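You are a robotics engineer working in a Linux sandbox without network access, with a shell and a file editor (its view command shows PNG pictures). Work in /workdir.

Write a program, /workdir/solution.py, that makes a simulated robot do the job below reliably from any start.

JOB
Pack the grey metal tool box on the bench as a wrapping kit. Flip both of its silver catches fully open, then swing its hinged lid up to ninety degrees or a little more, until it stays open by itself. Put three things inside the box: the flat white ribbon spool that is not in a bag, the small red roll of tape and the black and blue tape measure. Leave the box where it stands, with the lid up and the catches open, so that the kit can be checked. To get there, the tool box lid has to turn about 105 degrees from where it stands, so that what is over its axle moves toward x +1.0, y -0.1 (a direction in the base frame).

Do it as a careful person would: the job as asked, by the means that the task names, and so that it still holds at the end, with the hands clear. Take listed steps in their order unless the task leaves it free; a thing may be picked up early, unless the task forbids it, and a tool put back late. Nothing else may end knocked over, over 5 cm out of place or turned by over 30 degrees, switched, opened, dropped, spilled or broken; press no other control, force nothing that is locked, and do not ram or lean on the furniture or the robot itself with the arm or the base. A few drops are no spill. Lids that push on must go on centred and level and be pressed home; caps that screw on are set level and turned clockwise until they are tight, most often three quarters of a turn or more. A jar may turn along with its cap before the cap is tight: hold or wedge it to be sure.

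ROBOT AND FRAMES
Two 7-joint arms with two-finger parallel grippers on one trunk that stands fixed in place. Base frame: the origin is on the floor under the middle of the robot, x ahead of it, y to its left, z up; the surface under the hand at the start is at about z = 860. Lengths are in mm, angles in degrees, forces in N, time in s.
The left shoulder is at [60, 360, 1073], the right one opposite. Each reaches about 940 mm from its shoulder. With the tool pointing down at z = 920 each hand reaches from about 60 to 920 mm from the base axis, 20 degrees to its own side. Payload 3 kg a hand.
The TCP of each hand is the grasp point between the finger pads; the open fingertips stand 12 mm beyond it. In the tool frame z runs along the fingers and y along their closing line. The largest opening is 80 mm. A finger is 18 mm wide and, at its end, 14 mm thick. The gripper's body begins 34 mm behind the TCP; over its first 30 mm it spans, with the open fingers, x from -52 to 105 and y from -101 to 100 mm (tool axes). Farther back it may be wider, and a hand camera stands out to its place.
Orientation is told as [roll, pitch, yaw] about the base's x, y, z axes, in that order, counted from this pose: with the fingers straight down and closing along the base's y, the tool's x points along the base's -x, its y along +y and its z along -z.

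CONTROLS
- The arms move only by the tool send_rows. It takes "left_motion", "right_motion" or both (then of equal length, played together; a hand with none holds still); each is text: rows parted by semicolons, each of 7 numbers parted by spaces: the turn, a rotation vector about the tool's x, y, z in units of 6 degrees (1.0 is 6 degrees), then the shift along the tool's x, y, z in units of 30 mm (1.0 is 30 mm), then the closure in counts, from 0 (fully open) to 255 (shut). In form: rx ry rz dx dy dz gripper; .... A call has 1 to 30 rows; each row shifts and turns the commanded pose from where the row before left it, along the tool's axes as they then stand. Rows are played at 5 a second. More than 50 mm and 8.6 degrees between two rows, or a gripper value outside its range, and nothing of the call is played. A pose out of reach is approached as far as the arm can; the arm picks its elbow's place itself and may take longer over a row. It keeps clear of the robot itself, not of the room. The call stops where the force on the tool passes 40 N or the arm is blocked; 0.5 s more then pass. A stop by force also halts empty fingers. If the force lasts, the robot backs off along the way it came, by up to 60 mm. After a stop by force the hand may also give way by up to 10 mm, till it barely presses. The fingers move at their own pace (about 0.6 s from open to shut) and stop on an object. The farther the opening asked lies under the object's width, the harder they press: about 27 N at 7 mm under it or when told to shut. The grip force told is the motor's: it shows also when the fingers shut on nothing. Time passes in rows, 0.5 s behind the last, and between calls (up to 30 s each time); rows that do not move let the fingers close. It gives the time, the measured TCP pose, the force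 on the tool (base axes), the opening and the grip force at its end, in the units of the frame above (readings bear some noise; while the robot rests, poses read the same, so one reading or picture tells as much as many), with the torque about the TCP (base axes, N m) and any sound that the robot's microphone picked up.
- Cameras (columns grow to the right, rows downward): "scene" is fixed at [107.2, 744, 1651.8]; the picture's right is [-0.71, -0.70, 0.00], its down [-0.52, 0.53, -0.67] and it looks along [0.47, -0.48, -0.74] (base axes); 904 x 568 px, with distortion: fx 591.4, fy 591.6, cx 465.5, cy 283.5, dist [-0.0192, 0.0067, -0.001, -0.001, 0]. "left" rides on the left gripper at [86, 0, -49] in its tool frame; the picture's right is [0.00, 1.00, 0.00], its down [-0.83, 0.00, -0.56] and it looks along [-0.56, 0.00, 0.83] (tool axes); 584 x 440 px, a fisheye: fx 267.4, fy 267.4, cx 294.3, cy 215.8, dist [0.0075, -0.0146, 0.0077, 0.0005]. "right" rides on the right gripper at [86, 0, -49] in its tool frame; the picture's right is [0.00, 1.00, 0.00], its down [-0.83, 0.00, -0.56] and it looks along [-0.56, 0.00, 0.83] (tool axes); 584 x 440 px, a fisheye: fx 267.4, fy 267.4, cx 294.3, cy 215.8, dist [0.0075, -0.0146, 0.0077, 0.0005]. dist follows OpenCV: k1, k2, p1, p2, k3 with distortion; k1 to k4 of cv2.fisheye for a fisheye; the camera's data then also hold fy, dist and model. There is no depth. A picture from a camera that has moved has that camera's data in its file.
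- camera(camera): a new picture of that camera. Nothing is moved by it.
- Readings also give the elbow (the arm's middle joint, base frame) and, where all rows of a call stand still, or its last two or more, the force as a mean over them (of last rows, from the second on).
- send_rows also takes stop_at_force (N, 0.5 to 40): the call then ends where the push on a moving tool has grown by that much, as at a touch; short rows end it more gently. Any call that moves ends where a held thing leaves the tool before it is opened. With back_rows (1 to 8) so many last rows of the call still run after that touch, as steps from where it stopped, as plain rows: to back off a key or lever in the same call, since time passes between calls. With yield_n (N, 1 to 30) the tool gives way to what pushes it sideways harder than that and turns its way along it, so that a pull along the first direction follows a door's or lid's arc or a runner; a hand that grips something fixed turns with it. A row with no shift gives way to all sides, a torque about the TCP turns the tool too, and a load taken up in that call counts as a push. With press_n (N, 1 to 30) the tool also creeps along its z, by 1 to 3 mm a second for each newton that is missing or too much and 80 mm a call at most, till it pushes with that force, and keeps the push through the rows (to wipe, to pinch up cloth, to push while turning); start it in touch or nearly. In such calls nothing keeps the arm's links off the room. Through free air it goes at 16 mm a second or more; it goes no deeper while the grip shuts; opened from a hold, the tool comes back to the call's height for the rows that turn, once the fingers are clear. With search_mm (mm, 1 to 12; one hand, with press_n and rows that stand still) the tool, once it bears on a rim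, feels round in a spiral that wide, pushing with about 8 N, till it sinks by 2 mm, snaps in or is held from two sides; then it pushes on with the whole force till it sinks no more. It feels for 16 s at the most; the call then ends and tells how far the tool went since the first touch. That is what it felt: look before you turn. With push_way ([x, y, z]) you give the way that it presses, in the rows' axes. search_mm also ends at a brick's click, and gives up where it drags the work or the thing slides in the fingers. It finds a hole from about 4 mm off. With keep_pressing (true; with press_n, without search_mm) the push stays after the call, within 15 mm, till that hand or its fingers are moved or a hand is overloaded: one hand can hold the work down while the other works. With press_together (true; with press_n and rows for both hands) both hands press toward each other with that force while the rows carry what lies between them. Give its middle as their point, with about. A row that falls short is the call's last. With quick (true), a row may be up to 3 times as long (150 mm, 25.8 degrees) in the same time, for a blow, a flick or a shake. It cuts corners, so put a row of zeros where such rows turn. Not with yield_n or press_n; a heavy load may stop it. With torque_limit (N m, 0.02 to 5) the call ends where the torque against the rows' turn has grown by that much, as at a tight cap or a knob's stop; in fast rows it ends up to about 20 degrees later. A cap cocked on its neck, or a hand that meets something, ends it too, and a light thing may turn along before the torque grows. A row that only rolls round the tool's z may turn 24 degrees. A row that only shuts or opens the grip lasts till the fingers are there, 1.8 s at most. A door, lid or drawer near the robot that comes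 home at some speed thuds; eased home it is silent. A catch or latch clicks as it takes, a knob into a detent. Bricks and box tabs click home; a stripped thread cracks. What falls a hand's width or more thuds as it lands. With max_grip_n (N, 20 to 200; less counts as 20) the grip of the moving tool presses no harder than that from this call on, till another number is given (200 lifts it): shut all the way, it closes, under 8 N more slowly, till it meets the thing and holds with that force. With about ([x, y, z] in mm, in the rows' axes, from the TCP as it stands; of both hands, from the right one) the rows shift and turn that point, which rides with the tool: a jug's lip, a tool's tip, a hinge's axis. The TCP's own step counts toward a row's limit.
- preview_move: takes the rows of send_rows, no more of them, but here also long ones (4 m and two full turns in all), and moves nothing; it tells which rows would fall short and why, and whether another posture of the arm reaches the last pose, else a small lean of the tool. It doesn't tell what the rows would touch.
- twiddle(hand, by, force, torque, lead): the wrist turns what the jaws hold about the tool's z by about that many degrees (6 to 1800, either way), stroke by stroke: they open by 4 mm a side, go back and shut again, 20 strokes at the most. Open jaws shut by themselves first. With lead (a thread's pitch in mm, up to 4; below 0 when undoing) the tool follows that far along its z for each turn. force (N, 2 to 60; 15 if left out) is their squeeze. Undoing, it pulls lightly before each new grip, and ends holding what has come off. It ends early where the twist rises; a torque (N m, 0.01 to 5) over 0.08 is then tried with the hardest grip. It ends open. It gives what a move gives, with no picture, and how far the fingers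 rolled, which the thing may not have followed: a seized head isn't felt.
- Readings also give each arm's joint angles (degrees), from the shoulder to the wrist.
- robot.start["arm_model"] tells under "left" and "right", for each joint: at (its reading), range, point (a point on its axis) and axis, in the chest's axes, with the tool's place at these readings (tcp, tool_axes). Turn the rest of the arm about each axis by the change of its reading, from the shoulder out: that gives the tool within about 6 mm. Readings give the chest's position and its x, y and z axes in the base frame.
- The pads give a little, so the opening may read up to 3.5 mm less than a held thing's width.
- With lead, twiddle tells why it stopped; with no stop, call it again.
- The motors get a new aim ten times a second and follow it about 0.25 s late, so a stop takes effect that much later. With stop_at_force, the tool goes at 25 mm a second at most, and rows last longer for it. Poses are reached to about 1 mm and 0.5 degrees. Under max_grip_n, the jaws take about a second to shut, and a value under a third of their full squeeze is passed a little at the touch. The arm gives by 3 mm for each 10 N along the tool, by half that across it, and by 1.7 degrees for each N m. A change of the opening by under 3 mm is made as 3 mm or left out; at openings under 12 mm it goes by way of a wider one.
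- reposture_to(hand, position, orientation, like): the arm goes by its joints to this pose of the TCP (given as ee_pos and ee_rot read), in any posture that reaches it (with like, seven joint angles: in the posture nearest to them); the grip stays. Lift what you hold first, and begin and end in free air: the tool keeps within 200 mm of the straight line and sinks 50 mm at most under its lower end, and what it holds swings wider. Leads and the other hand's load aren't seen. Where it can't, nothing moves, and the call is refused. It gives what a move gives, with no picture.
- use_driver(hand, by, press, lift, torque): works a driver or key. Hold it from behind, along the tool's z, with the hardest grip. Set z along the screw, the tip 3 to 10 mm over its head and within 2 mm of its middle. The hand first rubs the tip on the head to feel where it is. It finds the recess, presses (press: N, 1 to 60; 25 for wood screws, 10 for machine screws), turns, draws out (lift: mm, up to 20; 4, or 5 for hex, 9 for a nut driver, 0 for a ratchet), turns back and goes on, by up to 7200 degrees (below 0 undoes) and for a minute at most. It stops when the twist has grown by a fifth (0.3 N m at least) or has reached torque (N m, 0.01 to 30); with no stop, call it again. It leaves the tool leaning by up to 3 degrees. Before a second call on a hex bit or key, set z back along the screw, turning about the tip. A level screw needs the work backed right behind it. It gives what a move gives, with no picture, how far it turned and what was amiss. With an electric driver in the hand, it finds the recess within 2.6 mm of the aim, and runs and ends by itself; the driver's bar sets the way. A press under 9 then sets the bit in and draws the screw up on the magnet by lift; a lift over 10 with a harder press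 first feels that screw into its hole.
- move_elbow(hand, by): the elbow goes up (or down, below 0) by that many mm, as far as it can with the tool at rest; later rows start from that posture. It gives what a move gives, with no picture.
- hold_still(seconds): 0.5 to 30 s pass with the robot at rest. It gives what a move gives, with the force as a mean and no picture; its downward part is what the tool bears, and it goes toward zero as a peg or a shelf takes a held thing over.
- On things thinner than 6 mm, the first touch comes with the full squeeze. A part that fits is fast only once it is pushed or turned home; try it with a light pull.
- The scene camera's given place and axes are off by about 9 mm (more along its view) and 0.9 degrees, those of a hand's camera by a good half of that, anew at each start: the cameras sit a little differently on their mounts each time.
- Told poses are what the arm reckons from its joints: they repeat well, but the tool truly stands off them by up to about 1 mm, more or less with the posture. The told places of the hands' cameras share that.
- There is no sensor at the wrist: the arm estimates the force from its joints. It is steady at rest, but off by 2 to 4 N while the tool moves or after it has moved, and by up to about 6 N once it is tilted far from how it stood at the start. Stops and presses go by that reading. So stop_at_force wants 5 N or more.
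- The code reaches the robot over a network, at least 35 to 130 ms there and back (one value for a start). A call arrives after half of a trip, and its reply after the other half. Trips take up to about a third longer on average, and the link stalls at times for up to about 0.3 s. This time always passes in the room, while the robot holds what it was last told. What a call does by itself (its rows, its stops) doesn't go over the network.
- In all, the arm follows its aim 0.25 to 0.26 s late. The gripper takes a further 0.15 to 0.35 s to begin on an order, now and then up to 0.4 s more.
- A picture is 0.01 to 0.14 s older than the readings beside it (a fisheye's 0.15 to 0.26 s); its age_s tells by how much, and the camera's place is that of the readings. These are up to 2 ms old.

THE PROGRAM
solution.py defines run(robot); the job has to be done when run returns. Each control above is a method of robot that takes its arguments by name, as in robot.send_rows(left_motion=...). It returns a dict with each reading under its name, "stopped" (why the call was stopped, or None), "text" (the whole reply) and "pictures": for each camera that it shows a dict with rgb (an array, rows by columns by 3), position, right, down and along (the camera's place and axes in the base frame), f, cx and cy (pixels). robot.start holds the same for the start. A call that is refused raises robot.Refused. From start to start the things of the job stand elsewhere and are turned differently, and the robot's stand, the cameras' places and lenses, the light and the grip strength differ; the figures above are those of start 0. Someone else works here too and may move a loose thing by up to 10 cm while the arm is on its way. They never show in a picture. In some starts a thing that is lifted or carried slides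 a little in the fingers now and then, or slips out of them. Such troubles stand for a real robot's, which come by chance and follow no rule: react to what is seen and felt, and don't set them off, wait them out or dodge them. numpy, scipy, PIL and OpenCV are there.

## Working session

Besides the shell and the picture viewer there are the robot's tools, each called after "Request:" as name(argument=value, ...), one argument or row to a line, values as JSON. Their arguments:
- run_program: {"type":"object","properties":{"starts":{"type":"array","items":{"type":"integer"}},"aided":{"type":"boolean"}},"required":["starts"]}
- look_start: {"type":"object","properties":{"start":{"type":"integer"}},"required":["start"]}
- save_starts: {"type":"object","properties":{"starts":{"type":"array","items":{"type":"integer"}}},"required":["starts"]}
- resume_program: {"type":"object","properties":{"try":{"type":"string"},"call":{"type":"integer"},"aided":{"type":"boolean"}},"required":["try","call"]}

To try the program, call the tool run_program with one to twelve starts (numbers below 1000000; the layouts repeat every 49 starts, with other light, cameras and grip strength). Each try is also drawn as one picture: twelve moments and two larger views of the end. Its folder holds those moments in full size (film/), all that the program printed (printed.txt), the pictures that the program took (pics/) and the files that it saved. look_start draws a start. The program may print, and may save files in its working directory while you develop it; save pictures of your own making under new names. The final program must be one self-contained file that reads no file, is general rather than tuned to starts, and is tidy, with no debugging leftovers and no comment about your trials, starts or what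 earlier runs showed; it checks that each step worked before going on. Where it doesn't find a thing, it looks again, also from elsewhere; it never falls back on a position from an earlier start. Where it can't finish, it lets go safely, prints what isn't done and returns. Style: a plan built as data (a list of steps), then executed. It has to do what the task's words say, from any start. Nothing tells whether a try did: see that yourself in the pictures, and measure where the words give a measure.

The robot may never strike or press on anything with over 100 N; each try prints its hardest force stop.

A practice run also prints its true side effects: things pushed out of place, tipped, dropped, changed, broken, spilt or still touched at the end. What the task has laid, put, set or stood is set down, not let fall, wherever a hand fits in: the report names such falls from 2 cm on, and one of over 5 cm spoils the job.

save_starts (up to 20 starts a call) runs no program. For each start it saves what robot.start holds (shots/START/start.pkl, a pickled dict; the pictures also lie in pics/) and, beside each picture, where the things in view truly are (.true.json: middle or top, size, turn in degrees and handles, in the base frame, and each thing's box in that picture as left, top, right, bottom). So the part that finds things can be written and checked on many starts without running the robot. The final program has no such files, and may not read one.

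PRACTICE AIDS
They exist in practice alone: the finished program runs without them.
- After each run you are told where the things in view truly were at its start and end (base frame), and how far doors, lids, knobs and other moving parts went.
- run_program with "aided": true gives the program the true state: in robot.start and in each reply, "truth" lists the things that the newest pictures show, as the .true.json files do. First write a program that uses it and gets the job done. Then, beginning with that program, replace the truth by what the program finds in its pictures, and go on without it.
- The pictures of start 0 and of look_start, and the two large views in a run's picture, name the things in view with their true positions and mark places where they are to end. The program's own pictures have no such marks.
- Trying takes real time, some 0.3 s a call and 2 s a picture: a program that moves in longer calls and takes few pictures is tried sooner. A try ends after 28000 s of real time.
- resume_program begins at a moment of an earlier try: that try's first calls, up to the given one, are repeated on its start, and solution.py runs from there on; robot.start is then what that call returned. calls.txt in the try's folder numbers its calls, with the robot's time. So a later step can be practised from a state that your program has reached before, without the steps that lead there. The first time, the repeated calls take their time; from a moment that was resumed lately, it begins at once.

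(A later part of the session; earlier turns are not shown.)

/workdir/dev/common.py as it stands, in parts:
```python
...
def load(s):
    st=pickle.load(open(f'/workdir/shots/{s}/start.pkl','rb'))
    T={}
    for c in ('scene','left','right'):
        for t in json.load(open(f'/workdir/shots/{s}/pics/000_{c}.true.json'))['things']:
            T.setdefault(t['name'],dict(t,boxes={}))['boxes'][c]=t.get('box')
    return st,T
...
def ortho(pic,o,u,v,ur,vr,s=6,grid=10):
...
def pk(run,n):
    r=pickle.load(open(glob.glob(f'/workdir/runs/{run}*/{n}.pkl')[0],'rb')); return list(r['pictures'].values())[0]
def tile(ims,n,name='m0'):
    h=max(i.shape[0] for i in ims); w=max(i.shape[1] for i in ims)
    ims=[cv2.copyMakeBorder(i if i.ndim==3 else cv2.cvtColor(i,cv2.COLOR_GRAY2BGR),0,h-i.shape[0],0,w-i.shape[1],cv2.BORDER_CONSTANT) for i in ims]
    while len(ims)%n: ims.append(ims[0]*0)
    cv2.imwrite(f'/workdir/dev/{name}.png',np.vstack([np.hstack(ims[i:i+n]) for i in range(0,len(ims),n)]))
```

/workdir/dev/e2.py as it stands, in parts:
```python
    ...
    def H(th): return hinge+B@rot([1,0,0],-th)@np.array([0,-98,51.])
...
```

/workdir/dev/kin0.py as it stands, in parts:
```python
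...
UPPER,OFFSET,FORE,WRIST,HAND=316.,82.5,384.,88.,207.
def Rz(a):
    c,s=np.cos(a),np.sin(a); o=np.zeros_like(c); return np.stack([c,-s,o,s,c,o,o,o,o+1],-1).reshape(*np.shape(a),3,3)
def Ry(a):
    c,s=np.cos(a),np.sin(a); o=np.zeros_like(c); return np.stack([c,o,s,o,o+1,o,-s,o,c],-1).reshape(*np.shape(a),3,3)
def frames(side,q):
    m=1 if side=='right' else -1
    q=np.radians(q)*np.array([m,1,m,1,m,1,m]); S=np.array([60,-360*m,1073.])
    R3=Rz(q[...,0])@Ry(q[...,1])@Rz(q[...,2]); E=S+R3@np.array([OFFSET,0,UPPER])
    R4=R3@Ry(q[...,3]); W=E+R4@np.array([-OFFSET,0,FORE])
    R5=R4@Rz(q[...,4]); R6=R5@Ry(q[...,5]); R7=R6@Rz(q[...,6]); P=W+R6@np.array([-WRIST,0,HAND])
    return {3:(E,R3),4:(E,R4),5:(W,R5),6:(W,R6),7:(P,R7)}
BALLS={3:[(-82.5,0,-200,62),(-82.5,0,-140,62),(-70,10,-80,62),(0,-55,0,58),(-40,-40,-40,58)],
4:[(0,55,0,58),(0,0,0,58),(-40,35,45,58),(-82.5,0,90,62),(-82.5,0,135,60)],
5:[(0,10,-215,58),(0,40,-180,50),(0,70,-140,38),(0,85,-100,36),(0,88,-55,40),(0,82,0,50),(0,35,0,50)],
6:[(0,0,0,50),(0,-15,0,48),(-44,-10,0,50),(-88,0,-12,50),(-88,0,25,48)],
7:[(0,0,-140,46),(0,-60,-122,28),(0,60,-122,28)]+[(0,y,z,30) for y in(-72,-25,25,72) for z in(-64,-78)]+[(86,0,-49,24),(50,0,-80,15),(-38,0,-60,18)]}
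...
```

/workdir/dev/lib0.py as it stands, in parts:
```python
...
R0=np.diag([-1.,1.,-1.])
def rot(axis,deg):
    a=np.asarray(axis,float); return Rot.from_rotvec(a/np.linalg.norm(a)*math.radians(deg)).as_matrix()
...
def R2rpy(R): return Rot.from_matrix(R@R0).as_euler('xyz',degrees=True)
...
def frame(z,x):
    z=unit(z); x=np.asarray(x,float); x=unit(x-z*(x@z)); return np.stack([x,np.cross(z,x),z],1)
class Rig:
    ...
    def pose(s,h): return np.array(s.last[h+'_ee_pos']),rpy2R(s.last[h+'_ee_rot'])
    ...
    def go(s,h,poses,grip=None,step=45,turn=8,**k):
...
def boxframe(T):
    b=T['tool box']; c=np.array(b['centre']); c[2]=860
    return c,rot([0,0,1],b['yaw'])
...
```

View /workdir/dev/m0.png

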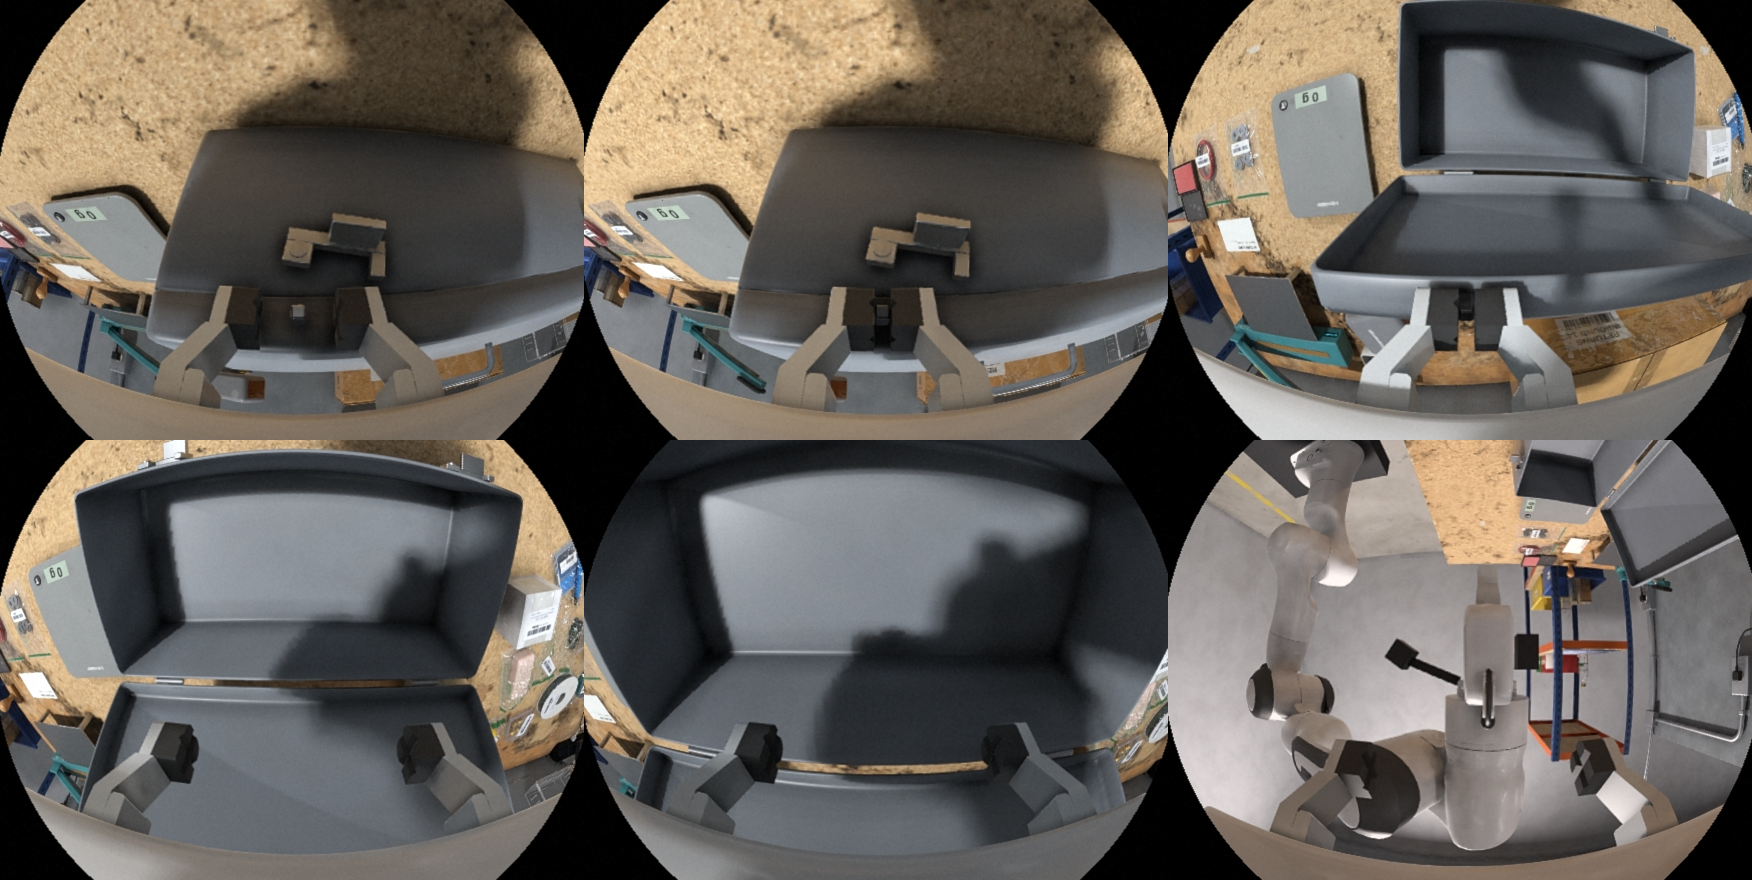

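```bash
cd /workdir; python3 - <<'E'
import sys; sys.path.insert(0,'dev')
from common import *; from lib0 import *
st,T=load(0); c,B=boxframe(T); X,Y,Z=B.T
g=lambda im: np.clip(im*1.5,0,255).astype(np.uint8)
ims=[ortho(pk('007','b0'),np.array([450.4,-150.9,1249.7]),np.array([-1,0,0.]),Z,(-80,140),(-30,200),3.5)]
ims+=[g(ortho(pk('007','a3'),c+120*Z,X,Y,(90,210),(-130,120),3.2))]
ims+=[g(ortho(pk('007','a0'),c-101*Y,X,Z,(70,150),(80,150),8))]
tile(ims,3)
E
```

```text
(no output)
```

View /workdir/dev/m0.png

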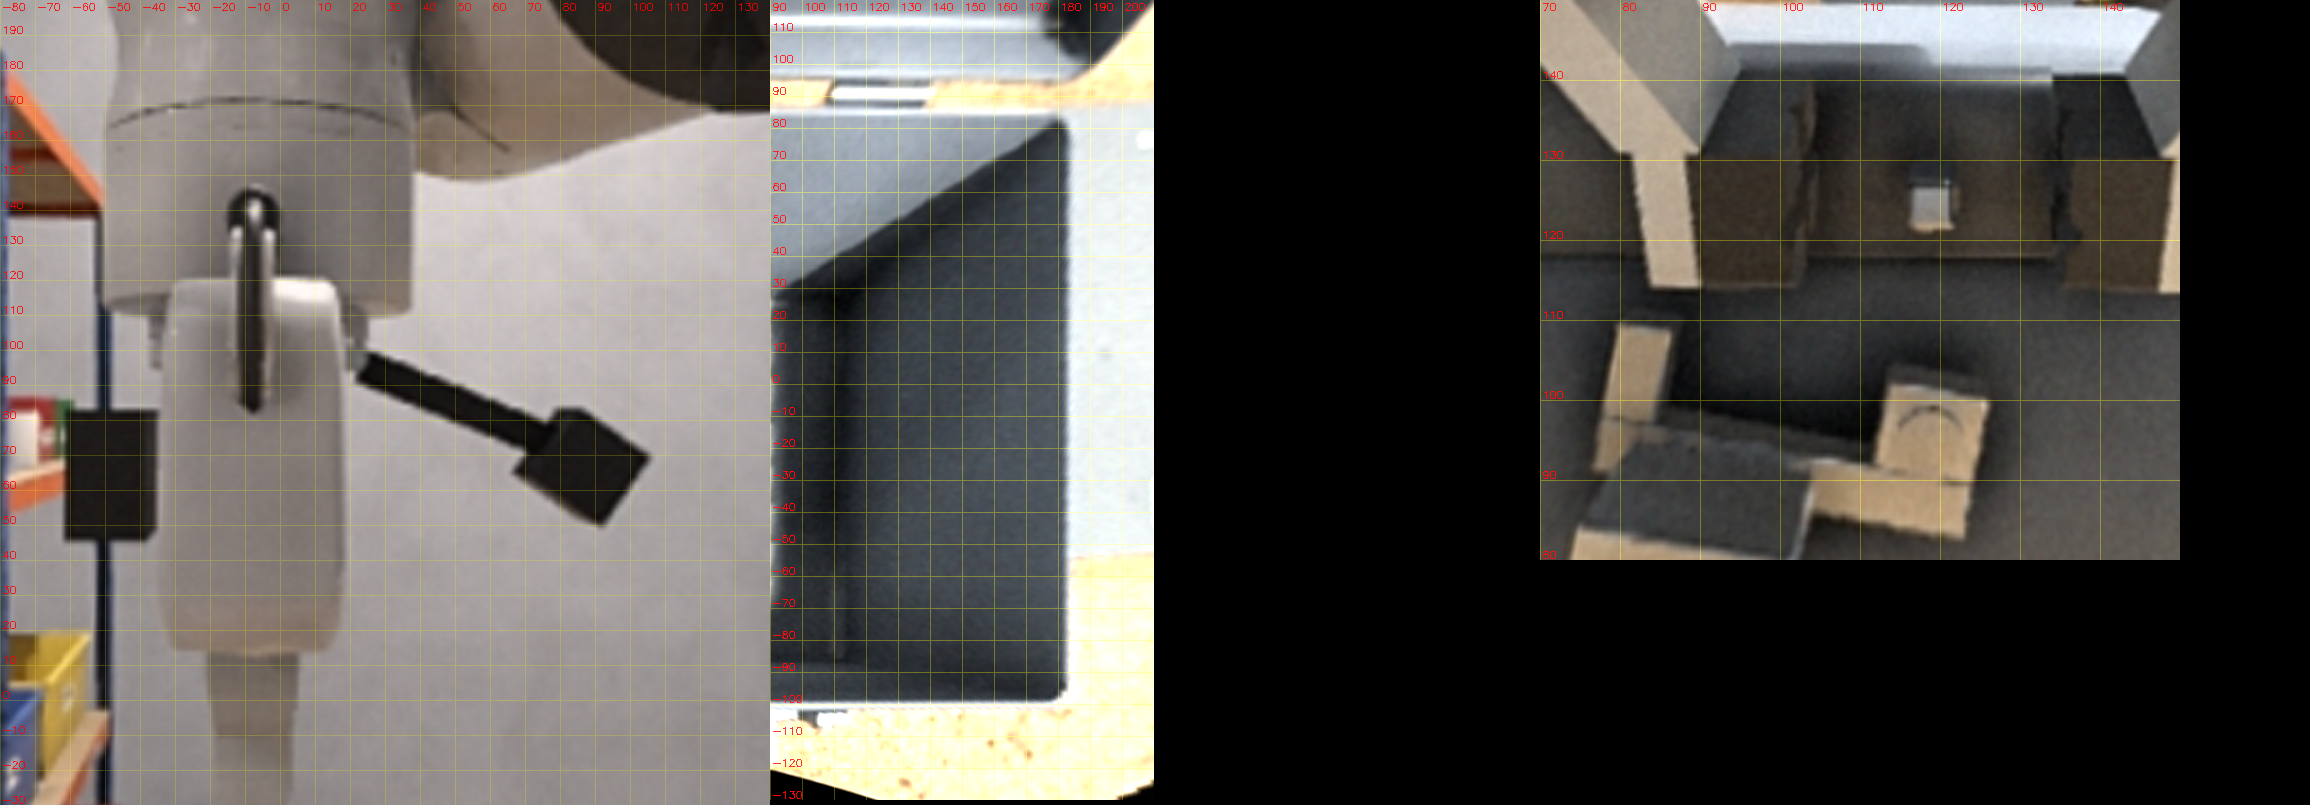

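```bash
cd /workdir; cat >> dev/kin0.py <<'E'
LO=np.array([-164,-99,-164,6,-164,-33,-209.]); HI=np.array([164,99,164,174,164,179,119.])
def ik(side,P,R,q7):
    m=1 if side=='right' else -1; S=np.array([60,-360*m,1073.])
    q7=np.radians(q7)*m; R6=R@Rz(-q7); d=P-R6@np.array([-WRIST,0,HAND])-S
    a,b=np.hypot(UPPER,OFFSET),np.hypot(FORE,OFFSET); a1,a2=np.arctan2(OFFSET,UPPER),np.arctan2(OFFSET,FORE)
    with np.errstate(invalid='ignore'):
        q4=a1+a2+np.arccos(((d*d).sum(-1)-a*a-b*b)/(2*a*b))
        dx=a*np.sin(a1-q4)-OFFSET; dz=a*np.cos(a1-q4)+FORE
        d6=np.einsum('...ij,...i->...j',R6,d); s5=np.arcsin(-d6[...,1]/dx)
    out=[]
    for q5 in (s5,np.where(s5>0,np.pi,-np.pi)-s5):
        q6=np.arctan2(dx*np.cos(q5),dz)-np.arctan2(d6[...,0],d6[...,2]); q6=(q6+np.pi/2)%(2*np.pi)-np.pi/2
        R3=R6@Ry(-q6)@Rz(-q5)@Ry(-q4)
        sg=np.where(R3[...,0,2]>=0,1.,-1.)
        q2=sg*np.arccos(np.clip(R3[...,2,2],-1,1)); q1=np.arctan2(sg*R3[...,1,2],sg*R3[...,0,2]); q3=np.arctan2(sg*R3[...,2,1],-sg*R3[...,2,0])
        out.append(np.degrees(np.stack([q1*m,q2,q3*m,q4,q5*m,q6,q7*m+0*q4],-1)))
    return np.stack(out)
def vballs(side,q,links=(3,4,5,6)):
    F=frames(side,q); m=1 if side=='right' else -1; C=[];r=[]
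    for k in links:
        b=np.array(BALLS[k],float); p,R=F[k]; C.append(p[...,None,:]+np.einsum('...ij,nj->...ni',R,b[:,:3]*[1,m,1])); r.append(b[:,3])
    return np.concatenate(C,-2),np.concatenate(r)
def sdbox(p,lo,hi):
    d=np.maximum(lo-p,p-hi); return np.linalg.norm(np.maximum(d,0),axis=-1)+np.minimum(d.max(-1),0)
E
cat > dev/feas.py <<'E'
from common import *; from lib0 import *; from kin0 import *
Lr=rot([1,0,0],-105)
for s in range(49):
    st,T=load(s); c,B=boxframe(T); line=f"{s:2d} {T['tool box']['centre'][:2]} {T['tool box']['yaw']:5.0f} "
    for side in('left','right'):
        line+=' | '+side[0]
        for x in(-80,0,80):
            best=(-99,0); nat=-99
            for cam in(1,-1):
                R=B@frame([0,0,-1],[0,cam,0]); P=c+B@np.array([x,-29.5*cam,18.])
                q=ik(side,P,R,np.arange(-204,115,3.)).reshape(-1,7); ok=np.all((q>LO+4)&(q<HI-4),-1)&(q[:,3]>38); q=q[ok]
                if not len(q): continue
                C,r=vballs(side,q); L=(C-c)@B
                d=np.minimum(sdbox(L,np.array([-190,-95,0]),np.array([190,95,120])),sdbox((L-[0,98,120])@Lr,np.array([-190,-193,0]),np.array([190,-3,22])))
                d=np.minimum(d,L[...,2]-100); cl=(d-r).min(-1)
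                F=frames(side,q); S=np.array([60,360 if side=='left' else -360,1073.]); w=F[5][0]-S; w/=np.linalg.norm(w,axis=-1,keepdims=True)
                n=np.cross([0,0,1.],w); n/=np.linalg.norm(n,axis=-1,keepdims=True); up=np.cross(w,n); e=F[4][0]-S
                sw=np.degrees(np.arctan2((e*n).sum(-1),(e*up).sum(-1)))
                sc=np.minimum(cl,25)-abs(sw)*.1; i=sc.argmax()
                if sc[i]>min(best[0],25)-abs(best[1])*.1: best=(cl[i],sw[i])
            line+=f' {best[0]:4.0f}/{best[1]:4.0f}' if best[0]>-99 else '    -     '
    print(line)
E
cd dev; python3 feas.py | sort -k4 -n
```

```text
30 [511.0, -330.0]  -171  | l    -        32/   3   32/  -3 | r   32/  -1   32/   0   32/   1
 7 [544.0, -199.0]  -121  | l   32/  -1   32/   1   32/  -1 | r   32/   0   32/   1   32/   0
 4 [602.0, -237.0]  -114  | l   32/  -2   32/  -1    -      | r   32/  -0   32/  -0   32/   1
39 [514.0, -285.0]  -113  | l   32/  -1   32/  -0    -      | r   32/   0   32/   0   32/   0
 2 [541.0, -321.0]   -97  | l   32/  -1    -         -      | r   32/   1   32/   0   32/  -1
 0 [626.0, -153.0]   -95  | l   32/  -1   32/   0   32/  -3 | r   32/   0   32/  -0   32/   1
 6 [538.0, -231.0]   -85  | l   32/  -0   32/  -1    -      | r   32/  -0   32/   0   32/   1
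23 [575.0, -240.0]   -85  | l   32/  -2   32/   2    -      | r   32/  -0   32/  -0   32/  -0
18 [552.0, -278.0]   -82  | l   32/   1   32/   2    -      | r   32/  -1   32/  -1   32/   1
16 [523.0, -358.0]   -80  | l   32/   0    -         -      | r   32/   0   32/  -0   32/  -0
28 [531.0, -297.0]   -74  | l   32/  -0   32/  -1    -      | r   32/   1   32/   0   32/  -0
37 [522.0, -272.0]   -67  | l   32/   0   32/   1    -      | r   32/   0   32/   0   32/   1
17 [564.0, -269.0]   -65  | l   32/  -1   32/  -1    -      | r   32/  -0   32/  -0   32/  -0
13 [605.0, -216.0]   -64  | l   32/   1   32/   1    -      | r   32/   0   32/   0   32/  -0
40 [561.0, -292.0]   -47  | l   32/   1    -         -      | r   32/   1   32/  -0   32/  -1
26 [582.0, -244.0]   -21  | l   32/  -0   22/ -78    -      | r   32/  -0   29/   0   32/   3
36 [465.0, -255.0]   -18  | l   32/   0   31/ -26  -14/ -58 | r   32/   1   29/  -0   32/   0
27 [669.0, -272.0]   -14  | l    5/ -56    -         -      | r   32/  -1   32/  -1   32/  -1
 3 [685.0, -244.0]   -11  | l    9/ -71    -         -      | r   32/   1   32/   1   32/  -2
25 [501.0, -173.0]    -1  | l   26/  -6   31/ -43  -11/ -62 | r   32/   0   32/  -0   32/  -0
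15 [579.0, -236.0]     0  | l   29/ -14   -2/ -74    -      | r   32/   0   32/   1   32/  -0
32 [526.0, -390.0]     5  | l    -         -         -      | r   26/ -12   26/ -11   26/ -12
20 [549.0, -232.0]    12  | l   29/ -51  -30/  36  -38/  25 | r   26/  -2   26/  -3   26/  -3
35 [595.0, -287.0]    13  | l  -38/  -4    -         -      | r   26/  -9   26/ -10   26/ -11
 5 [559.0, -277.0]    17  | l  -38/ -15  -38/  -5    -      | r   26/ -11   26/ -11   26/ -12
 9 [499.0, -301.0]    18  | l  -38/ -26  -39/ -10  -38/  -6 | r   26/ -13   26/ -12   26/ -12
 1 [478.0, -245.0]    61  | l  -45/  -2  -34/ -15  -38/  17 | r   13/ -71   21/ -65   26/ -60
24 [617.0, -196.0]    74  | l    -       -50/  12  -31/ -35 | r  -19/  24  -15/ -58   -9/ -59
47 [488.0, -287.0]    78  | l    -       -42/  -3  -23/  56 | r   11/  19   -1/  18   -1/ -62
31 [619.0, -202.0]    81  | l    -       -49/   3  -40/  -0 | r  -14/  16  -25/  26  -24/ -61
43 [564.0, -269.0]    90  | l    -       -50/  -5  -16/  67 | r    8/  20   -5/  11    6/  78
21 [633.0, -235.0]    91  | l    -         -       -31/  77 | r  -13/   6  -17/  11   -2/  73
34 [555.0, -229.0]    91  | l    -       -30/  55   -6/  78 | r    4/  23   -7/  11    7/  84
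33 [598.0, -151.0]    92  | l  -50/  -0  -28/  57  -14/  61 | r  -12/  10  -19/  19  -26/  63
29 [600.0, -183.0]    93  | l    -       -34/  70  -12/  78 | r  -10/   9  -16/  14  -12/  70
41 [565.0, -185.0]    94  | l  -50/ -15  -13/  59    2/  76 | r   -3/  27  -11/  13   -2/  77
46 [550.0, -202.0]    98  | l  -51/ -26    2/  61   13/  71 | r    8/  20   -5/  10    5/  75
42 [531.0, -233.0]   116  | l    -        26/  41   26/  28 | r   25/  18   19/  14   28/  47
 8 [467.0, -276.0]   117  | l    -        26/  21   26/  15 | r   25/   9   25/  16   25/  26
44 [484.0, -155.0]   122  | l   26/  22   26/  16   26/  14 | r   25/  21   19/  14   29/  60
38 [604.0, -253.0]   170  | l    -         -        32/   3 | r   32/   0   32/  -0   32/   0
45 [592.0, -245.0]   170  | l    -        32/ -37   32/   2 | r   32/   1   32/   1   32/  -1
22 [554.0, -270.0]   172  | l    -        32/ -54   32/   3 | r   32/   1   32/   0   32/   1
11 [508.0, -381.0]   175  | l    -         -        32/  27 | r   32/  -1   32/   0   32/   1
12 [656.0, -265.0]   175  | l    -         -        32/ -69 | r   32/  -0   32/  -1   32/   1
10 [671.0, -250.0]   176  | l    -         -        32/ -64 | r   32/  -0   32/  -1   32/   1
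48 [588.0, -290.0]   176  | l    -         -        32/  36 | r   32/   1   32/  -0   32/  -1
14 [638.0, -240.0]   178  | l    -         -        32/   5 | r   32/  -1   32/   1   32/   1
19 [726.0, -207.0]   180  | l    -         -         -      | r   32/  -3   32/   0   32/  -1
```

```bash
cd /workdir/dev; sed -i 's/^5:\[(0,10,-215,58).*$/5:[(0,0,-245,57),(0,10,-205,56),(0,30,-160,53),(0,50,-110,50),(0,68,-55,48),(0,82,0,47),(0,45,0,47)],/' kin0.py
cat > feas2.py <<'E'
from common import *; from lib0 import *; from kin0 import *
import itertools
Lr=rot([1,0,0],-105)
def seg(a,b,n): return np.linspace(a,b,n)
pts=[]
for y in(-1,1):
    for x in(-1,1):
        pts+=[seg((x*20,y*101,-36),(x*22,y*101,-100),6),seg((x*31,y*80,-38),(x*31,y*80,-100),6),seg((x*9,y*50,12),(x*11,y*60,-34),2),seg((x*28,y*88,-105),(x*28,y*88,-145),4)]
    pts+=[seg((-53,y*18,-45),(-53,y*18,-82),3),[(99,y*13,-47),(112,y*13,-66),(92,y*13,-80),(76,y*13,-62)]]
for a in np.arange(0,360,30): pts.append(seg((44*np.cos(np.radians(a)),44*np.sin(np.radians(a)),-105),(44*np.cos(np.radians(a)),44*np.sin(np.radians(a)),-200),8))
pts=np.vstack(pts)
def wall(L):
    outer=sdbox(L,np.array([-190,-95,0]),np.array([190,95,120])); inner=sdbox(L,np.array([-186,-91,-100]),np.array([186,91,400]))
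    return np.maximum(outer,-inner)
for s in (1,24,47,31,43,21,34,33,29,41,46):
    st,T=load(s); c,B=boxframe(T); line=f"{s:2d} {T['tool box']['centre'][:2]} {T['tool box']['yaw']:5.0f} "
    for side in('left','right'):
        line+=' | '+side[0]
        for x in((78,) if side=='left' else (-78,-30,30,78)):
            best=(-99,0); 
            for cam,beta,gam,al in itertools.product((1,-1),(0,15,25,35,45),(-15,0,15),(0,)):
                Rl=rot([0,0,1],gam)@rot([1,0,0],beta)@frame([0,0,-1],[0,cam,0])@rot([1,0,0],al)
                ys=np.arange(-60,61,2.); Pl=np.stack([ys*0+x,ys,ys*0+20],-1); H=Pl[:,None]+pts@Rl.T
                w=np.minimum(wall(H).min(-1),np.where(H[0,:,2].min()<5,-1,99))
                if w.max()<6: continue
                y=ys[w>=6].min(); R=B@Rl; P=c+B@np.array([x,y,20.])
                q=ik(side,P,R,np.arange(-204,115,3.)).reshape(-1,7); ok=np.all((q>LO+4)&(q<HI-4),-1)&(q[:,3]>38); q=q[ok]
                if not len(q): continue
                C,r=vballs(side,q); L=(C-c)@B
                d=np.minimum(sdbox(L,np.array([-190,-95,0]),np.array([190,95,120])),sdbox((L-[0,98,120])@Lr,np.array([-190,-193,0]),np.array([190,-3,22])))
                d=np.minimum(d,L[...,2]-100); cl=(d-r).min(-1)
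                F=frames(side,q); S=np.array([60,360 if side=='left' else -360,1073.]); w=F[5][0]-S; w/=np.linalg.norm(w,axis=-1,keepdims=True)
                n=np.cross([0,0,1.],w); n/=np.linalg.norm(n,axis=-1,keepdims=True); up=np.cross(w,n); e=F[4][0]-S
                sw=np.degrees(np.arctan2((e*n).sum(-1),(e*up).sum(-1)))
                sc=np.minimum(cl,25)-abs(sw)*.1; i=sc.argmax()
                if sc[i]>min(best[0],25)-abs(best[1])*.1: best=(cl[i],sw[i],cam,beta,gam,y)
            line+=' [%3.0f sw%3.0f c%2d b%2d g%3d y%3d]'%best if best[0]>-99 else '    -     '
    print(line)
E
python3 feas2.py
```

```text
 1 [478.0, -245.0]    61  | l [-25 sw 94 c 1 b35 g  0 y 48] | r [ 25 sw -1 c 1 b15 g  0 y-10] [ 25 sw  1 c 1 b15 g  0 y-10] [ 26 sw -1 c 1 b15 g  0 y-10] [ 26 sw  0 c 1 b15 g  0 y-10]
24 [617.0, -196.0]    74  | l [-37 sw-65 c 1 b 0 g  0 y-32] | r [ 26 sw-65 c 1 b15 g  0 y-10] [ 24 sw-58 c 1 b15 g  0 y-10] [ 26 sw-52 c 1 b15 g  0 y-10] [ 27 sw-56 c 1 b15 g  0 y-10]
47 [488.0, -287.0]    78  | l [ 16 sw 62 c 1 b25 g  0 y 12] | r [ 22 sw 14 c 1 b15 g  0 y-10] [ 19 sw  7 c 1 b15 g-15 y -8] [ 25 sw-30 c 1 b15 g  0 y-10] [ 25 sw-22 c 1 b15 g  0 y-10]
31 [619.0, -202.0]    81  | l [-34 sw 54 c-1 b25 g  0 y 46] | r [ 16 sw-52 c 1 b25 g  0 y 12] [  9 sw -7 c 1 b25 g-15 y 12] [  9 sw-25 c 1 b25 g  0 y 12] [  8 sw-26 c 1 b25 g  0 y 12]
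43 [564.0, -269.0]    90  | l [ 19 sw 62 c 1 b15 g  0 y-10] | r [ 17 sw  1 c 1 b25 g  0 y 12] [ 17 sw -2 c 1 b25 g-15 y 12] [ 17 sw  0 c 1 b25 g-15 y 12] [ 17 sw -3 c 1 b25 g-15 y 12]
21 [633.0, -235.0]    91  | l [-22 sw 57 c 1 b 0 g  0 y-32] | r [ -0 sw -1 c 1 b25 g  0 y 12] [  1 sw  2 c 1 b25 g-15 y 12] [ -1 sw -1 c 1 b25 g-15 y 12] [ -4 sw -0 c 1 b25 g-15 y 12]
34 [555.0, -229.0]    91  | l [ 28 sw 45 c 1 b15 g  0 y-10] | r [ 17 sw  0 c 1 b25 g  0 y 12] [ 17 sw  1 c 1 b25 g  0 y 12] [ 17 sw -1 c 1 b25 g-15 y 12] [ 17 sw -4 c 1 b25 g-15 y 12]
33 [598.0, -151.0]    92  | l [ 26 sw 55 c 1 b15 g  0 y-10] | r [  7 sw -2 c 1 b25 g  0 y 12] [  7 sw -4 c 1 b25 g-15 y 12] [  4 sw -7 c 1 b25 g-15 y 12] [  3 sw-27 c 1 b25 g  0 y 12]
29 [600.0, -183.0]    93  | l [ 26 sw 53 c 1 b15 g  0 y-10] | r [  7 sw -1 c 1 b25 g  0 y 12] [  7 sw  0 c 1 b25 g-15 y 12] [  5 sw -2 c 1 b25 g-15 y 12] [  3 sw -6 c 1 b25 g-15 y 12]
41 [565.0, -185.0]    94  | l [ 27 sw 33 c 1 b15 g  0 y-10] | r [ 15 sw -2 c 1 b25 g  0 y 12] [ 16 sw -1 c 1 b25 g-15 y 12] [ 14 sw -3 c 1 b25 g-15 y 12] [ 12 sw -7 c 1 b25 g-15 y 12]
46 [550.0, -202.0]    98  | l [ 26 sw 18 c 1 b15 g  0 y-10] | r [ 17 sw  1 c 1 b25 g  0 y 12] [ 17 sw -2 c 1 b25 g-15 y 12] [ 17 sw  0 c 1 b25 g-15 y 12] [ 16 sw -3 c 1 b25 g-15 y 12]
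```

```bash
cd /workdir; cat > dev/e5.py <<'E'
def swiv(side,q):
    F=frames(side,np.array(q)); S=np.array([60,360 if side=='left' else -360,1073.]); w=F[5][0]-S; w/=np.linalg.norm(w,axis=-1,keepdims=True)
    n=np.cross([0,0,1.],w); n/=np.linalg.norm(n,axis=-1,keepdims=True); up=np.cross(w,n); e=F[4][0]-S
    return np.degrees(np.arctan2((e*n).sum(-1),(e*up).sum(-1)))
def run(robot):
    g=Rig(robot); log=[]
    def rec(h,tag): q=g.last[h+'_joint angles']; print('    ',tag,round(float(swiv(h,q)),1),g.last['time_s']); log.append((h,tag,q,g.last['time_s']))
    for h,P,R,sw in (('right',np.array([560,-300,1250.]),rot([0,1,0],20)@R0,-55),('right',np.array([520,-300,1250.]),rot([0,0,1],170)@R0,-30),('right',np.array([560,-500,1250.]),R0,20),('left',np.array([560,50,1250.]),rot([0,1,0],15)@R0,55)):
        q=ik(h,P,R,np.arange(-204,115,1.)).reshape(-1,7); q=q[np.all((q>LO+4)&(q<HI-4),-1)&(abs(q[:,4])<100)]; q=q[abs(swiv(h,q)-sw).argmin()]
        print('want',np.round(q,1),swiv(h,q))
        try:
            g.last=robot.reposture_to(hand=h,position=P.tolist(),orientation=R2rpy(R).tolist(),like=q.tolist())
        except robot.Refused as e: print('REF',e); continue
        print([l for l in g.last['text'].split('\n') if not l.startswith(('left_','right_','chest'))],g.last[h+'_joint angles'],g.pose(h)[0]); rec(h,'rep')
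        g.go(h,[(P,R)]*10); rec(h,'still')
        for k in range(1,4): g.go(h,[(P-[0,0,60*k],R)],step=20); rec(h,'down')
        g.go(h,[(P,R)]); rec(h,'up')
        g.go(h,[(P-[0,0,60],R)],step=4,stop_at_force=10); rec(h,'slow')
        g.go(h,[(P,rot([0,0,1],-40)@R)]); rec(h,'yaw')
        g.go(h,[(P+[-100,100,0],rot([0,0,1],-40)@R)]); rec(h,'side')
        g.last=robot.move_elbow(hand=h,by=-30); print(g.last[h+'_joint angles']); rec(h,'elb')
    pickle.dump(log,open('log.pkl','wb'))
E
cat dev/lib0.py dev/kin0.py dev/e5.py > solution.py
```

```text
(no output)
```

Request:
run_program(
  starts=[0],
)

```text
start 0: the program ran to its end; ended at 84 s after 40 calls; force stops 0; side effects: none; picture: runs/008_start0/film.png
truly, at the start (base frame, mm): left tool box catch middle [533.0, -19.0, 980.0], turned to 0.0 degrees (shut 0.0, open 80.0); right tool box catch middle [513.0, -258.0, 980.0], turned to 0.0 degrees (shut 0.0, open 80.0); tool box lid middle [626.0, -153.0, 1000.0], turned to -0.0 degrees (shut 0.0, open 105.0); ribbon spool middle [927.0, 447.0, 872.0], turned -90.0 degrees; insulating tape middle [324.0, 474.0, 869.0], turned 180.0 degrees; tool box middle [626.0, -153.0, 920.0], turned -95.0 degrees; tape measure middle [394.0, 330.0, 893.0], turned -91.0 degrees; small white box middle [698.0, 183.0, 890.0], turned -81.0 degrees; bagged tool handle middle [648.0, 322.0, 871.0], turned -54.0 degrees; barcode scanner trigger middle [868.0, -379.0, 985.0], turned to -0.0 degrees (shut 0.0, open 12.0); barcode scanner middle [880.0, -410.0, 956.0], turned -160.0 degrees; bagged spoon middle [685.0, 450.0, 867.0], turned -70.0 degrees; bagged pink case middle [854.0, 245.0, 876.0], turned -70.0 degrees; bagged strap middle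 [799.0, 372.0, 869.0], turned -78.0 degrees
truly, at the end (base frame, mm): left tool box catch middle [533.0, -19.0, 980.0], turned to 0.0 degrees (shut 0.0, open 80.0); right tool box catch middle [513.0, -258.0, 980.0], turned to 0.0 degrees (shut 0.0, open 80.0); tool box lid middle [626.0, -153.0, 1000.0], turned to -0.0 degrees (shut 0.0, open 105.0); ribbon spool middle [927.0, 447.0, 872.0], turned -90.0 degrees; insulating tape middle [324.0, 474.0, 869.0], turned 180.0 degrees; tool box middle [626.0, -153.0, 920.0], turned -95.0 degrees; tape measure middle [394.0, 330.0, 893.0], turned -91.0 degrees; parcel scale tare button middle [584.0, -565.0, 879.0], slid to -0.0 (shut 0.0, open 2.0); small white box middle [698.0, 183.0, 890.0], turned -81.0 degrees; parcel scale middle [670.0, -510.0, 869.0], turned -90.0 degrees
truly, parts that move: left tool box catch turns from 0 (shut) to 80 (open) degrees: 0 at the start, 0 to 0 on the way, 0 at the end; right tool box catch turns from 0 (shut) to 80 (open) degrees: 0 at the start, 0 to 0 on the way, 0 at the end; tool box lid turns from 0 (shut) to 105 (open) degrees: -0 at the start, -0 to -0 on the way, -0 at the end; barcode scanner trigger turns from 0 (shut) to 12 (open) degrees: -0 at the start, -0 to -0 on the way, -0 at the end; parcel scale tare button slides from 0 (shut) to 2 (open) mm: -0 at the start, -0 to -0 on the way, -0 at the end
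5, -14.5, 57.6, 99.9, 12.1, 88.0, -24.9] None []
     still 16.4 50.9
right t 52.1 err [-0.5  0.6  0.2] 0.4 F [0.5, 0.6, 0.0] open 80.0 q [-79.0, -15.7, 56.4, 109.8, 13.6, 79.3, -26.4] None []
     down 16.4 52.1
right t 53.5 err [ 0.1 -0.7 -0.7] 0.4 F [1.7, 0.9, -0.6] open 80.0 q [-80.2, -14.6, 59.7, 117.5, 13.0, 70.5, -25.4] None []
     down 14.8 53.5
right t 54.8 err [0.2 0.3 0.8] 0.3 F [0.3, 0.6, -0.4] open 80.0 q [-82.0, -11.2, 63.8, 124.1, 11.6, 61.2, -24.5] None []
     down 11.1 54.8
right t 56.2 err [-0.4 -0.2 -0.2] 0.4 F [0.1, 1.3, -2.0] open 80.0 q [-80.1, -14.7, 56.2, 100.5, 12.3, 87.5, -25.4] None []
     up 16.4 56.2
right t 59.9 err [-0.2 -0.3 -0.4] 0.3 F [0.1, 0.6, -0.1] open 80.0 q [-80.0, -16.0, 57.3, 109.8, 13.5, 79.3, -26.1] None []
     slow 16.8 59.9
right t 61.5 err [0.4 0.4 0.3] 0.1 F [-0.6, 1.3, -0.9] open 80.0 q [-89.2, -18.1, 62.6, 99.7, 15.9, 89.0, 12.1] None []
     yaw 21.6 61.5
right t 62.9 err [-0.9 -1.1  0.5] 0.2 F [1.6, 1.4, -0.9] open 80.0 q [-71.0, -44.4, 42.5, 118.4, 28.5, 96.4, 5.8] None []
     side 47.0 62.9
[-83.8, -53.2, 46.4, 116.8, 36.4, 102.9, -2.4]
     elb 62.0 64.1
want [-19.5  41.8  85.   64.8 -31.  114.7  54. ] 54.13438094729038
['time_s: 67.1'] [-19.6, 41.5, 84.7, 64.9, -30.7, 114.4, 54.0] [ 560.2   50.2 1249.9]
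     rep 53.7 67.1
left t 69.8 err [ 0.1 -0.3 -0.2] 0.0 F [0.0, 1.8, -0.2] open 80.0 q [-19.5, 41.5, 84.6, 64.8, -30.7, 114.5, 53.9] None []
     still 53.7 69.8
left t 71.0 err [-1.  0.  0.] 0.0 F [0.0, 1.4, 0.0] open 80.0 q [-27.2, 43.1, 87.1, 78.5, -31.0, 105.2, 55.2] None []
     down 52.5 71.0
left t 72.5 err [-0.1  0.3  0.2] 0.3 F [-0.8, 1.7, -0.2] open 80.0 q [-30.7, 45.5, 86.6, 87.8, -33.0, 97.7, 55.7] None []
     down 52.3 72.5
left t 74.0 err [-0.1 -1.  -0.4] 0.2 F [-1.3, 2.2, -0.5] open 80.0 q [-31.9, 48.2, 84.2, 94.6, -35.7, 90.8, 57.1] None []
     down 52.4 74.0
left t 75.7 err [-0.2  1.   0.2] 0.2 F [1.1, 1.1, -0.6] open 80.0 q [-19.9, 41.1, 84.4, 65.1, -30.1, 114.3, 53.7] None []
     up 53.1 75.7
left t 79.5 err [ 0.2 -0.4  1.2] 0.3 F [0.8, 0.3, -0.1] open 80.0 q [-26.7, 42.8, 86.4, 78.0, -30.7, 105.3, 54.5] None []
     slow 52.0 79.5
left t 81.1 err [ 0.4  0.3 -1.3] 0.2 F [0.8, 1.3, -1.9] open 80.0 q [-12.1, 44.0, 85.5, 59.7, -42.8, 123.0, 15.0] None []
     yaw 57.9 81.1
left t 82.6 err [ 0.2 -1.1  0.8] 0.4 F [0.8, 0.5, -0.5] open 80.0 q [-54.3, 44.5, 116.5, 96.9, -34.8, 116.9, 21.6] None []
     side 58.4 82.6
[-47.5, 53.6, 118.8, 95.6, -41.0, 122.6, 28.2]
     elb 71.5 83.7
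```

```bash
cd /workdir; d=$(ls -d runs/* | tail -1); echo $d; cut -c1-400 $d/printed.txt | sed 's/ F \[[^]]*\] open [0-9.]*//; s/None \[\]//' | head -70
```

```text
runs/008_start0
want [-60.7  40.1  99.4  81.2 -29.1 119.6  35. ] -53.98806375582578
['time_s: 3.5'] [-61.1, 37.9, 97.7, 81.3, -27.4, 118.8, 33.5] [ 560.4 -300.1 1250.1]
     rep -50.8 3.5
right t 6.1 err [-0.2  0.3 -0.2] 0.3 q [-61.8, 37.9, 98.2, 81.8, -27.3, 118.3, 33.5] 
     still -50.9 6.1
right t 7.5 err [-0.7  0.  -0.3] 0.2 q [-66.4, 39.8, 98.5, 92.7, -28.3, 110.3, 34.0] 
     down -49.7 7.5
right t 8.7 err [-0.2  0.1  1.2] 0.1 q [-68.4, 42.6, 97.0, 101.0, -30.9, 103.2, 35.1] 
     down -50.1 8.7
right t 10.2 err [ 0.9 -0.1 -1.2] 0.1 q [-68.3, 45.9, 93.6, 107.6, -34.7, 96.5, 36.5] 
     down -51.2 10.2
right t 12.0 err [-1.   0.1  0.9] 0.2 q [-61.9, 37.7, 98.2, 81.8, -27.0, 118.4, 33.3] 
     up -50.6 12.0
right t 15.8 err [-0.2 -0.7 -1.3] 0.1 q [-66.6, 40.7, 99.0, 93.0, -29.0, 110.2, 34.5] 
     slow -50.7 15.8
right t 17.5 err [0.2 1.  0.5] 0.3 q [-76.2, 32.4, 101.1, 90.1, -13.8, 104.5, 66.7] 
     yaw -42.4 17.5
right t 18.9 err [ 0.5 -0.5 -0.8] 0.4 q [-89.8, 36.6, 124.7, 109.0, -9.9, 97.0, 81.2] 
     side -42.8 18.9
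[-81.9, 44.1, 122.6, 108.5, -16.1, 98.9, 87.6]
     elb -53.4 20.0
want [  68.6  -27.9  -47.1  109.7  -20.1   90.2 -145. ] -29.17791849032505
['time_s: 26.3'] [66.5, -27.1, -45.9, 109.8, -18.9, 89.7, -145.9] [ 520.1 -300.5 1250.5]
     rep -27.7 26.3
right t 28.9 err [-0.1 -0.2  0.1] 0.3 q [66.5, -27.1, -45.9, 109.9, -18.9, 89.6, -145.8] 
     still -27.7 28.9
right t 30.4 err [-0.1  0.6 -0.8] 0.7 q [65.1, -27.8, -46.9, 119.2, -20.6, 81.5, -145.3] 
     down -26.5 30.4
right t 31.6 err [-0.3 -0.2  0.7] 0.2 q [65.5, -27.8, -50.3, 126.9, -21.9, 73.1, -144.4] 
     down -25.9 31.6
right t 33.0 err [ 0.3 -0.4  0.3] 0.3 q [65.9, -24.7, -54.1, 133.4, -22.0, 63.5, -145.1] 
     down -22.6 33.0
right t 34.5 err [-1.   0.3 -0.6] 0.6 q [65.5, -27.2, -44.8, 110.6, -19.2, 89.0, -145.8] 
     up -27.3 34.5
right t 38.1 err [-0.2  0.3 -0.5] 0.4 q [65.6, -28.4, -47.4, 119.3, -20.6, 81.3, -145.4] 
     slow -27.3 38.1
right t 39.9 err [ 0.   0.  -0.2] 0.3 q [57.2, -23.1, -39.7, 109.8, -14.6, 88.6, -109.7] 
     yaw -20.9 39.9
right t 41.5 err [-0.6  0.   0.3] 0.3 q [59.0, -33.3, -25.2, 121.0, -13.5, 89.5, -92.5] 
     side -21.9 41.5
[80.9, -41.1, -38.3, 119.8, -24.2, 94.1, -81.8]
     elb -39.9 42.8
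want [-86.2 -16.7  60.7  99.9  14.5  88.5 -27. ] 19.55853744221964
['time_s: 48.2'] [-81.5, -14.5, 57.6, 99.9, 12.1, 88.0, -25.3] [ 560.3 -499.9 1250. ]
     rep 16.4 48.2
right t 50.9 err [ 0.2  0.1 -0.1] 0.3 q [-81.5, -14.5, 57.6, 99.9, 12.1, 88.0, -24.9] 
     still 16.4 50.9
right t 52.1 err [-0.5  0.6  0.2] 0.4 q [-79.0, -15.7, 56.4, 109.8, 13.6, 79.3, -26.4] 
     down 16.4 52.1
right t 53.5 err [ 0.1 -0.7 -0.7] 0.4 q [-80.2, -14.6, 59.7, 117.5, 13.0, 70.5, -25.4] 
     down 14.8 53.5
right t 54.8 err [0.2 0.3 0.8] 0.3 q [-82.0, -11.2, 63.8, 124.1, 11.6, 61.2, -24.5] 
     down 11.1 54.8
right t 56.2 err [-0.4 -0.2 -0.2] 0.4 q [-80.1, -14.7, 56.2, 100.5, 12.3, 87.5, -25.4] 
     up 16.4 56.2
right t 59.9 err [-0.2 -0.3 -0.4] 0.3 q [-80.0, -16.0, 57.3, 109.8, 13.5, 79.3, -26.1] 
     slow 16.8 59.9
right t 61.5 err [0.4 0.4 0.3] 0.1 q [-89.2, -18.1, 62.6, 99.7, 15.9, 89.0, 12.1] 
     yaw 21.6 61.5
right t 62.9 err [-0.9 -1.1  0.5] 0.2 q [-71.0, -44.4, 42.5, 118.4, 28.5, 96.4, 5.8] 
     side 47.0 62.9
[-83.8, -53.2, 46.4, 116.8, 36.4, 102.9, -2.4]
     elb 62.0 64.1
want [-19.5  41.8  85.   64.8 -31.  114.7  54. ] 54.13438094729038
['time_s: 67.1'] [-19.6, 41.5, 84.7, 64.9, -30.7, 114.4, 54.0] [ 560.2   50.2 1249.9]
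     rep 53.7 67.1
left t 69.8 err [ 0.1 -0.3 -0.2] 0.0 q [-19.5, 41.5, 84.6, 64.8, -30.7, 114.5, 53.9] 
     still 53.7 69.8
left t 71.0 err [-1.  0.  0.] 0.0 q [-27.2, 43.1, 87.1, 78.5, -31.0, 105.2, 55.2] 
     down 52.5 71.0
```

```bash
cd /workdir/dev; python3 - <<'E'
from common import *
def ray(pic,u,v):
    d=pic['along']+(u-pic['cx'])/pic['f']*pic['right']+(v-pic['cy'])/pic['f']*pic['down']; return pic['position'],d/np.linalg.norm(d)
def onz(s,u,v,z):
    st,T=load(s); o,d=ray(st['pictures']['scene'],u,v); p=o+d*(z-o[2])/d[2]; sh=np.array(T['ribbon spool']['centre'])-[927,447,872]; return np.round(p),np.round(p-sh)
def tri(obs):
    A=np.zeros((3,3));b=np.zeros(3)
    for s,u,v in obs:
        st,T=load(s); o,d=ray(st['pictures']['scene'],u,v); o=o-(np.array(T['ribbon spool']['centre'])-[927,447,872]); M=np.eye(3)-np.outer(d,d); A+=M; b+=M@o
    return np.round(np.linalg.solve(A,b))
print('post',onz(13,222,268,740)[0],onz(19,1562-904,210,740)[0],onz(42,632,762-568,740)[0])
print('edge',onz(0,440,562,860),onz(0,700,290,860),onz(13,330,310,860))
print('carton foot',onz(0,378,166,860),onz(0,490,106,860),onz(13,587,432,860),onz(13,738,472,860))
print('carton top corner (near,left)',tri([(0,367,82),(19,1178-904,287),(42,340,932-568)]),'(near,right)',tri([(13,594,346),(16,1475-904,1015-568)]))
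print('monitor low corner',tri([(42,200,955-568),(19,995-904,250)]),tri([(13,728,305),(16,1632-904,1075-568)]))
for s in range(60):
    st,T=load(s)
    if 'packing tape roll' in T: print(T['packing tape roll'],T['ribbon spool']['centre']); break
print(T.get('parcel scale'))
E
```

```text
post [-189.   26.  740.] [-240.  -64.  740.] [-158.   38.  740.]
edge (array([299., 595., 860.]), array([299., 595., 860.])) (array([298., -50., 860.]), array([298., -50., 860.])) (array([ 287., -150.,  860.]), array([287., -50., 860.]))
carton foot (array([990., 118., 860.]), array([990., 118., 860.])) (array([ 980., -234.,  860.]), array([ 980., -234.,  860.])) (array([ 957., -290.,  860.]), array([ 957., -190.,  860.])) (array([1243., -278.,  860.]), array([1243., -178.,  860.]))
carton top corner (near,left) [ 956.  150. 1088.] (near,right) [ 959. -205. 1092.]
monitor low corner [1181.  199. 1290.] [1160. -275. 1295.]
{'name': 'packing tape roll', 'centre': [754.0, -48.0, 896.0], 'size': [112.0, 109.0, 72.0], 'yaw': -90.0, 'tilt': 0, 'foot_top_z': [860.0, 932.0], 'box': [516, 349, 591, 431], 'boxes': {'scene': [516, 349, 591, 431], 'left': [214, 185, 278, 256], 'right': [425, 215, 477, 268]}} [827.0, 347.0, 872.0]
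None
```

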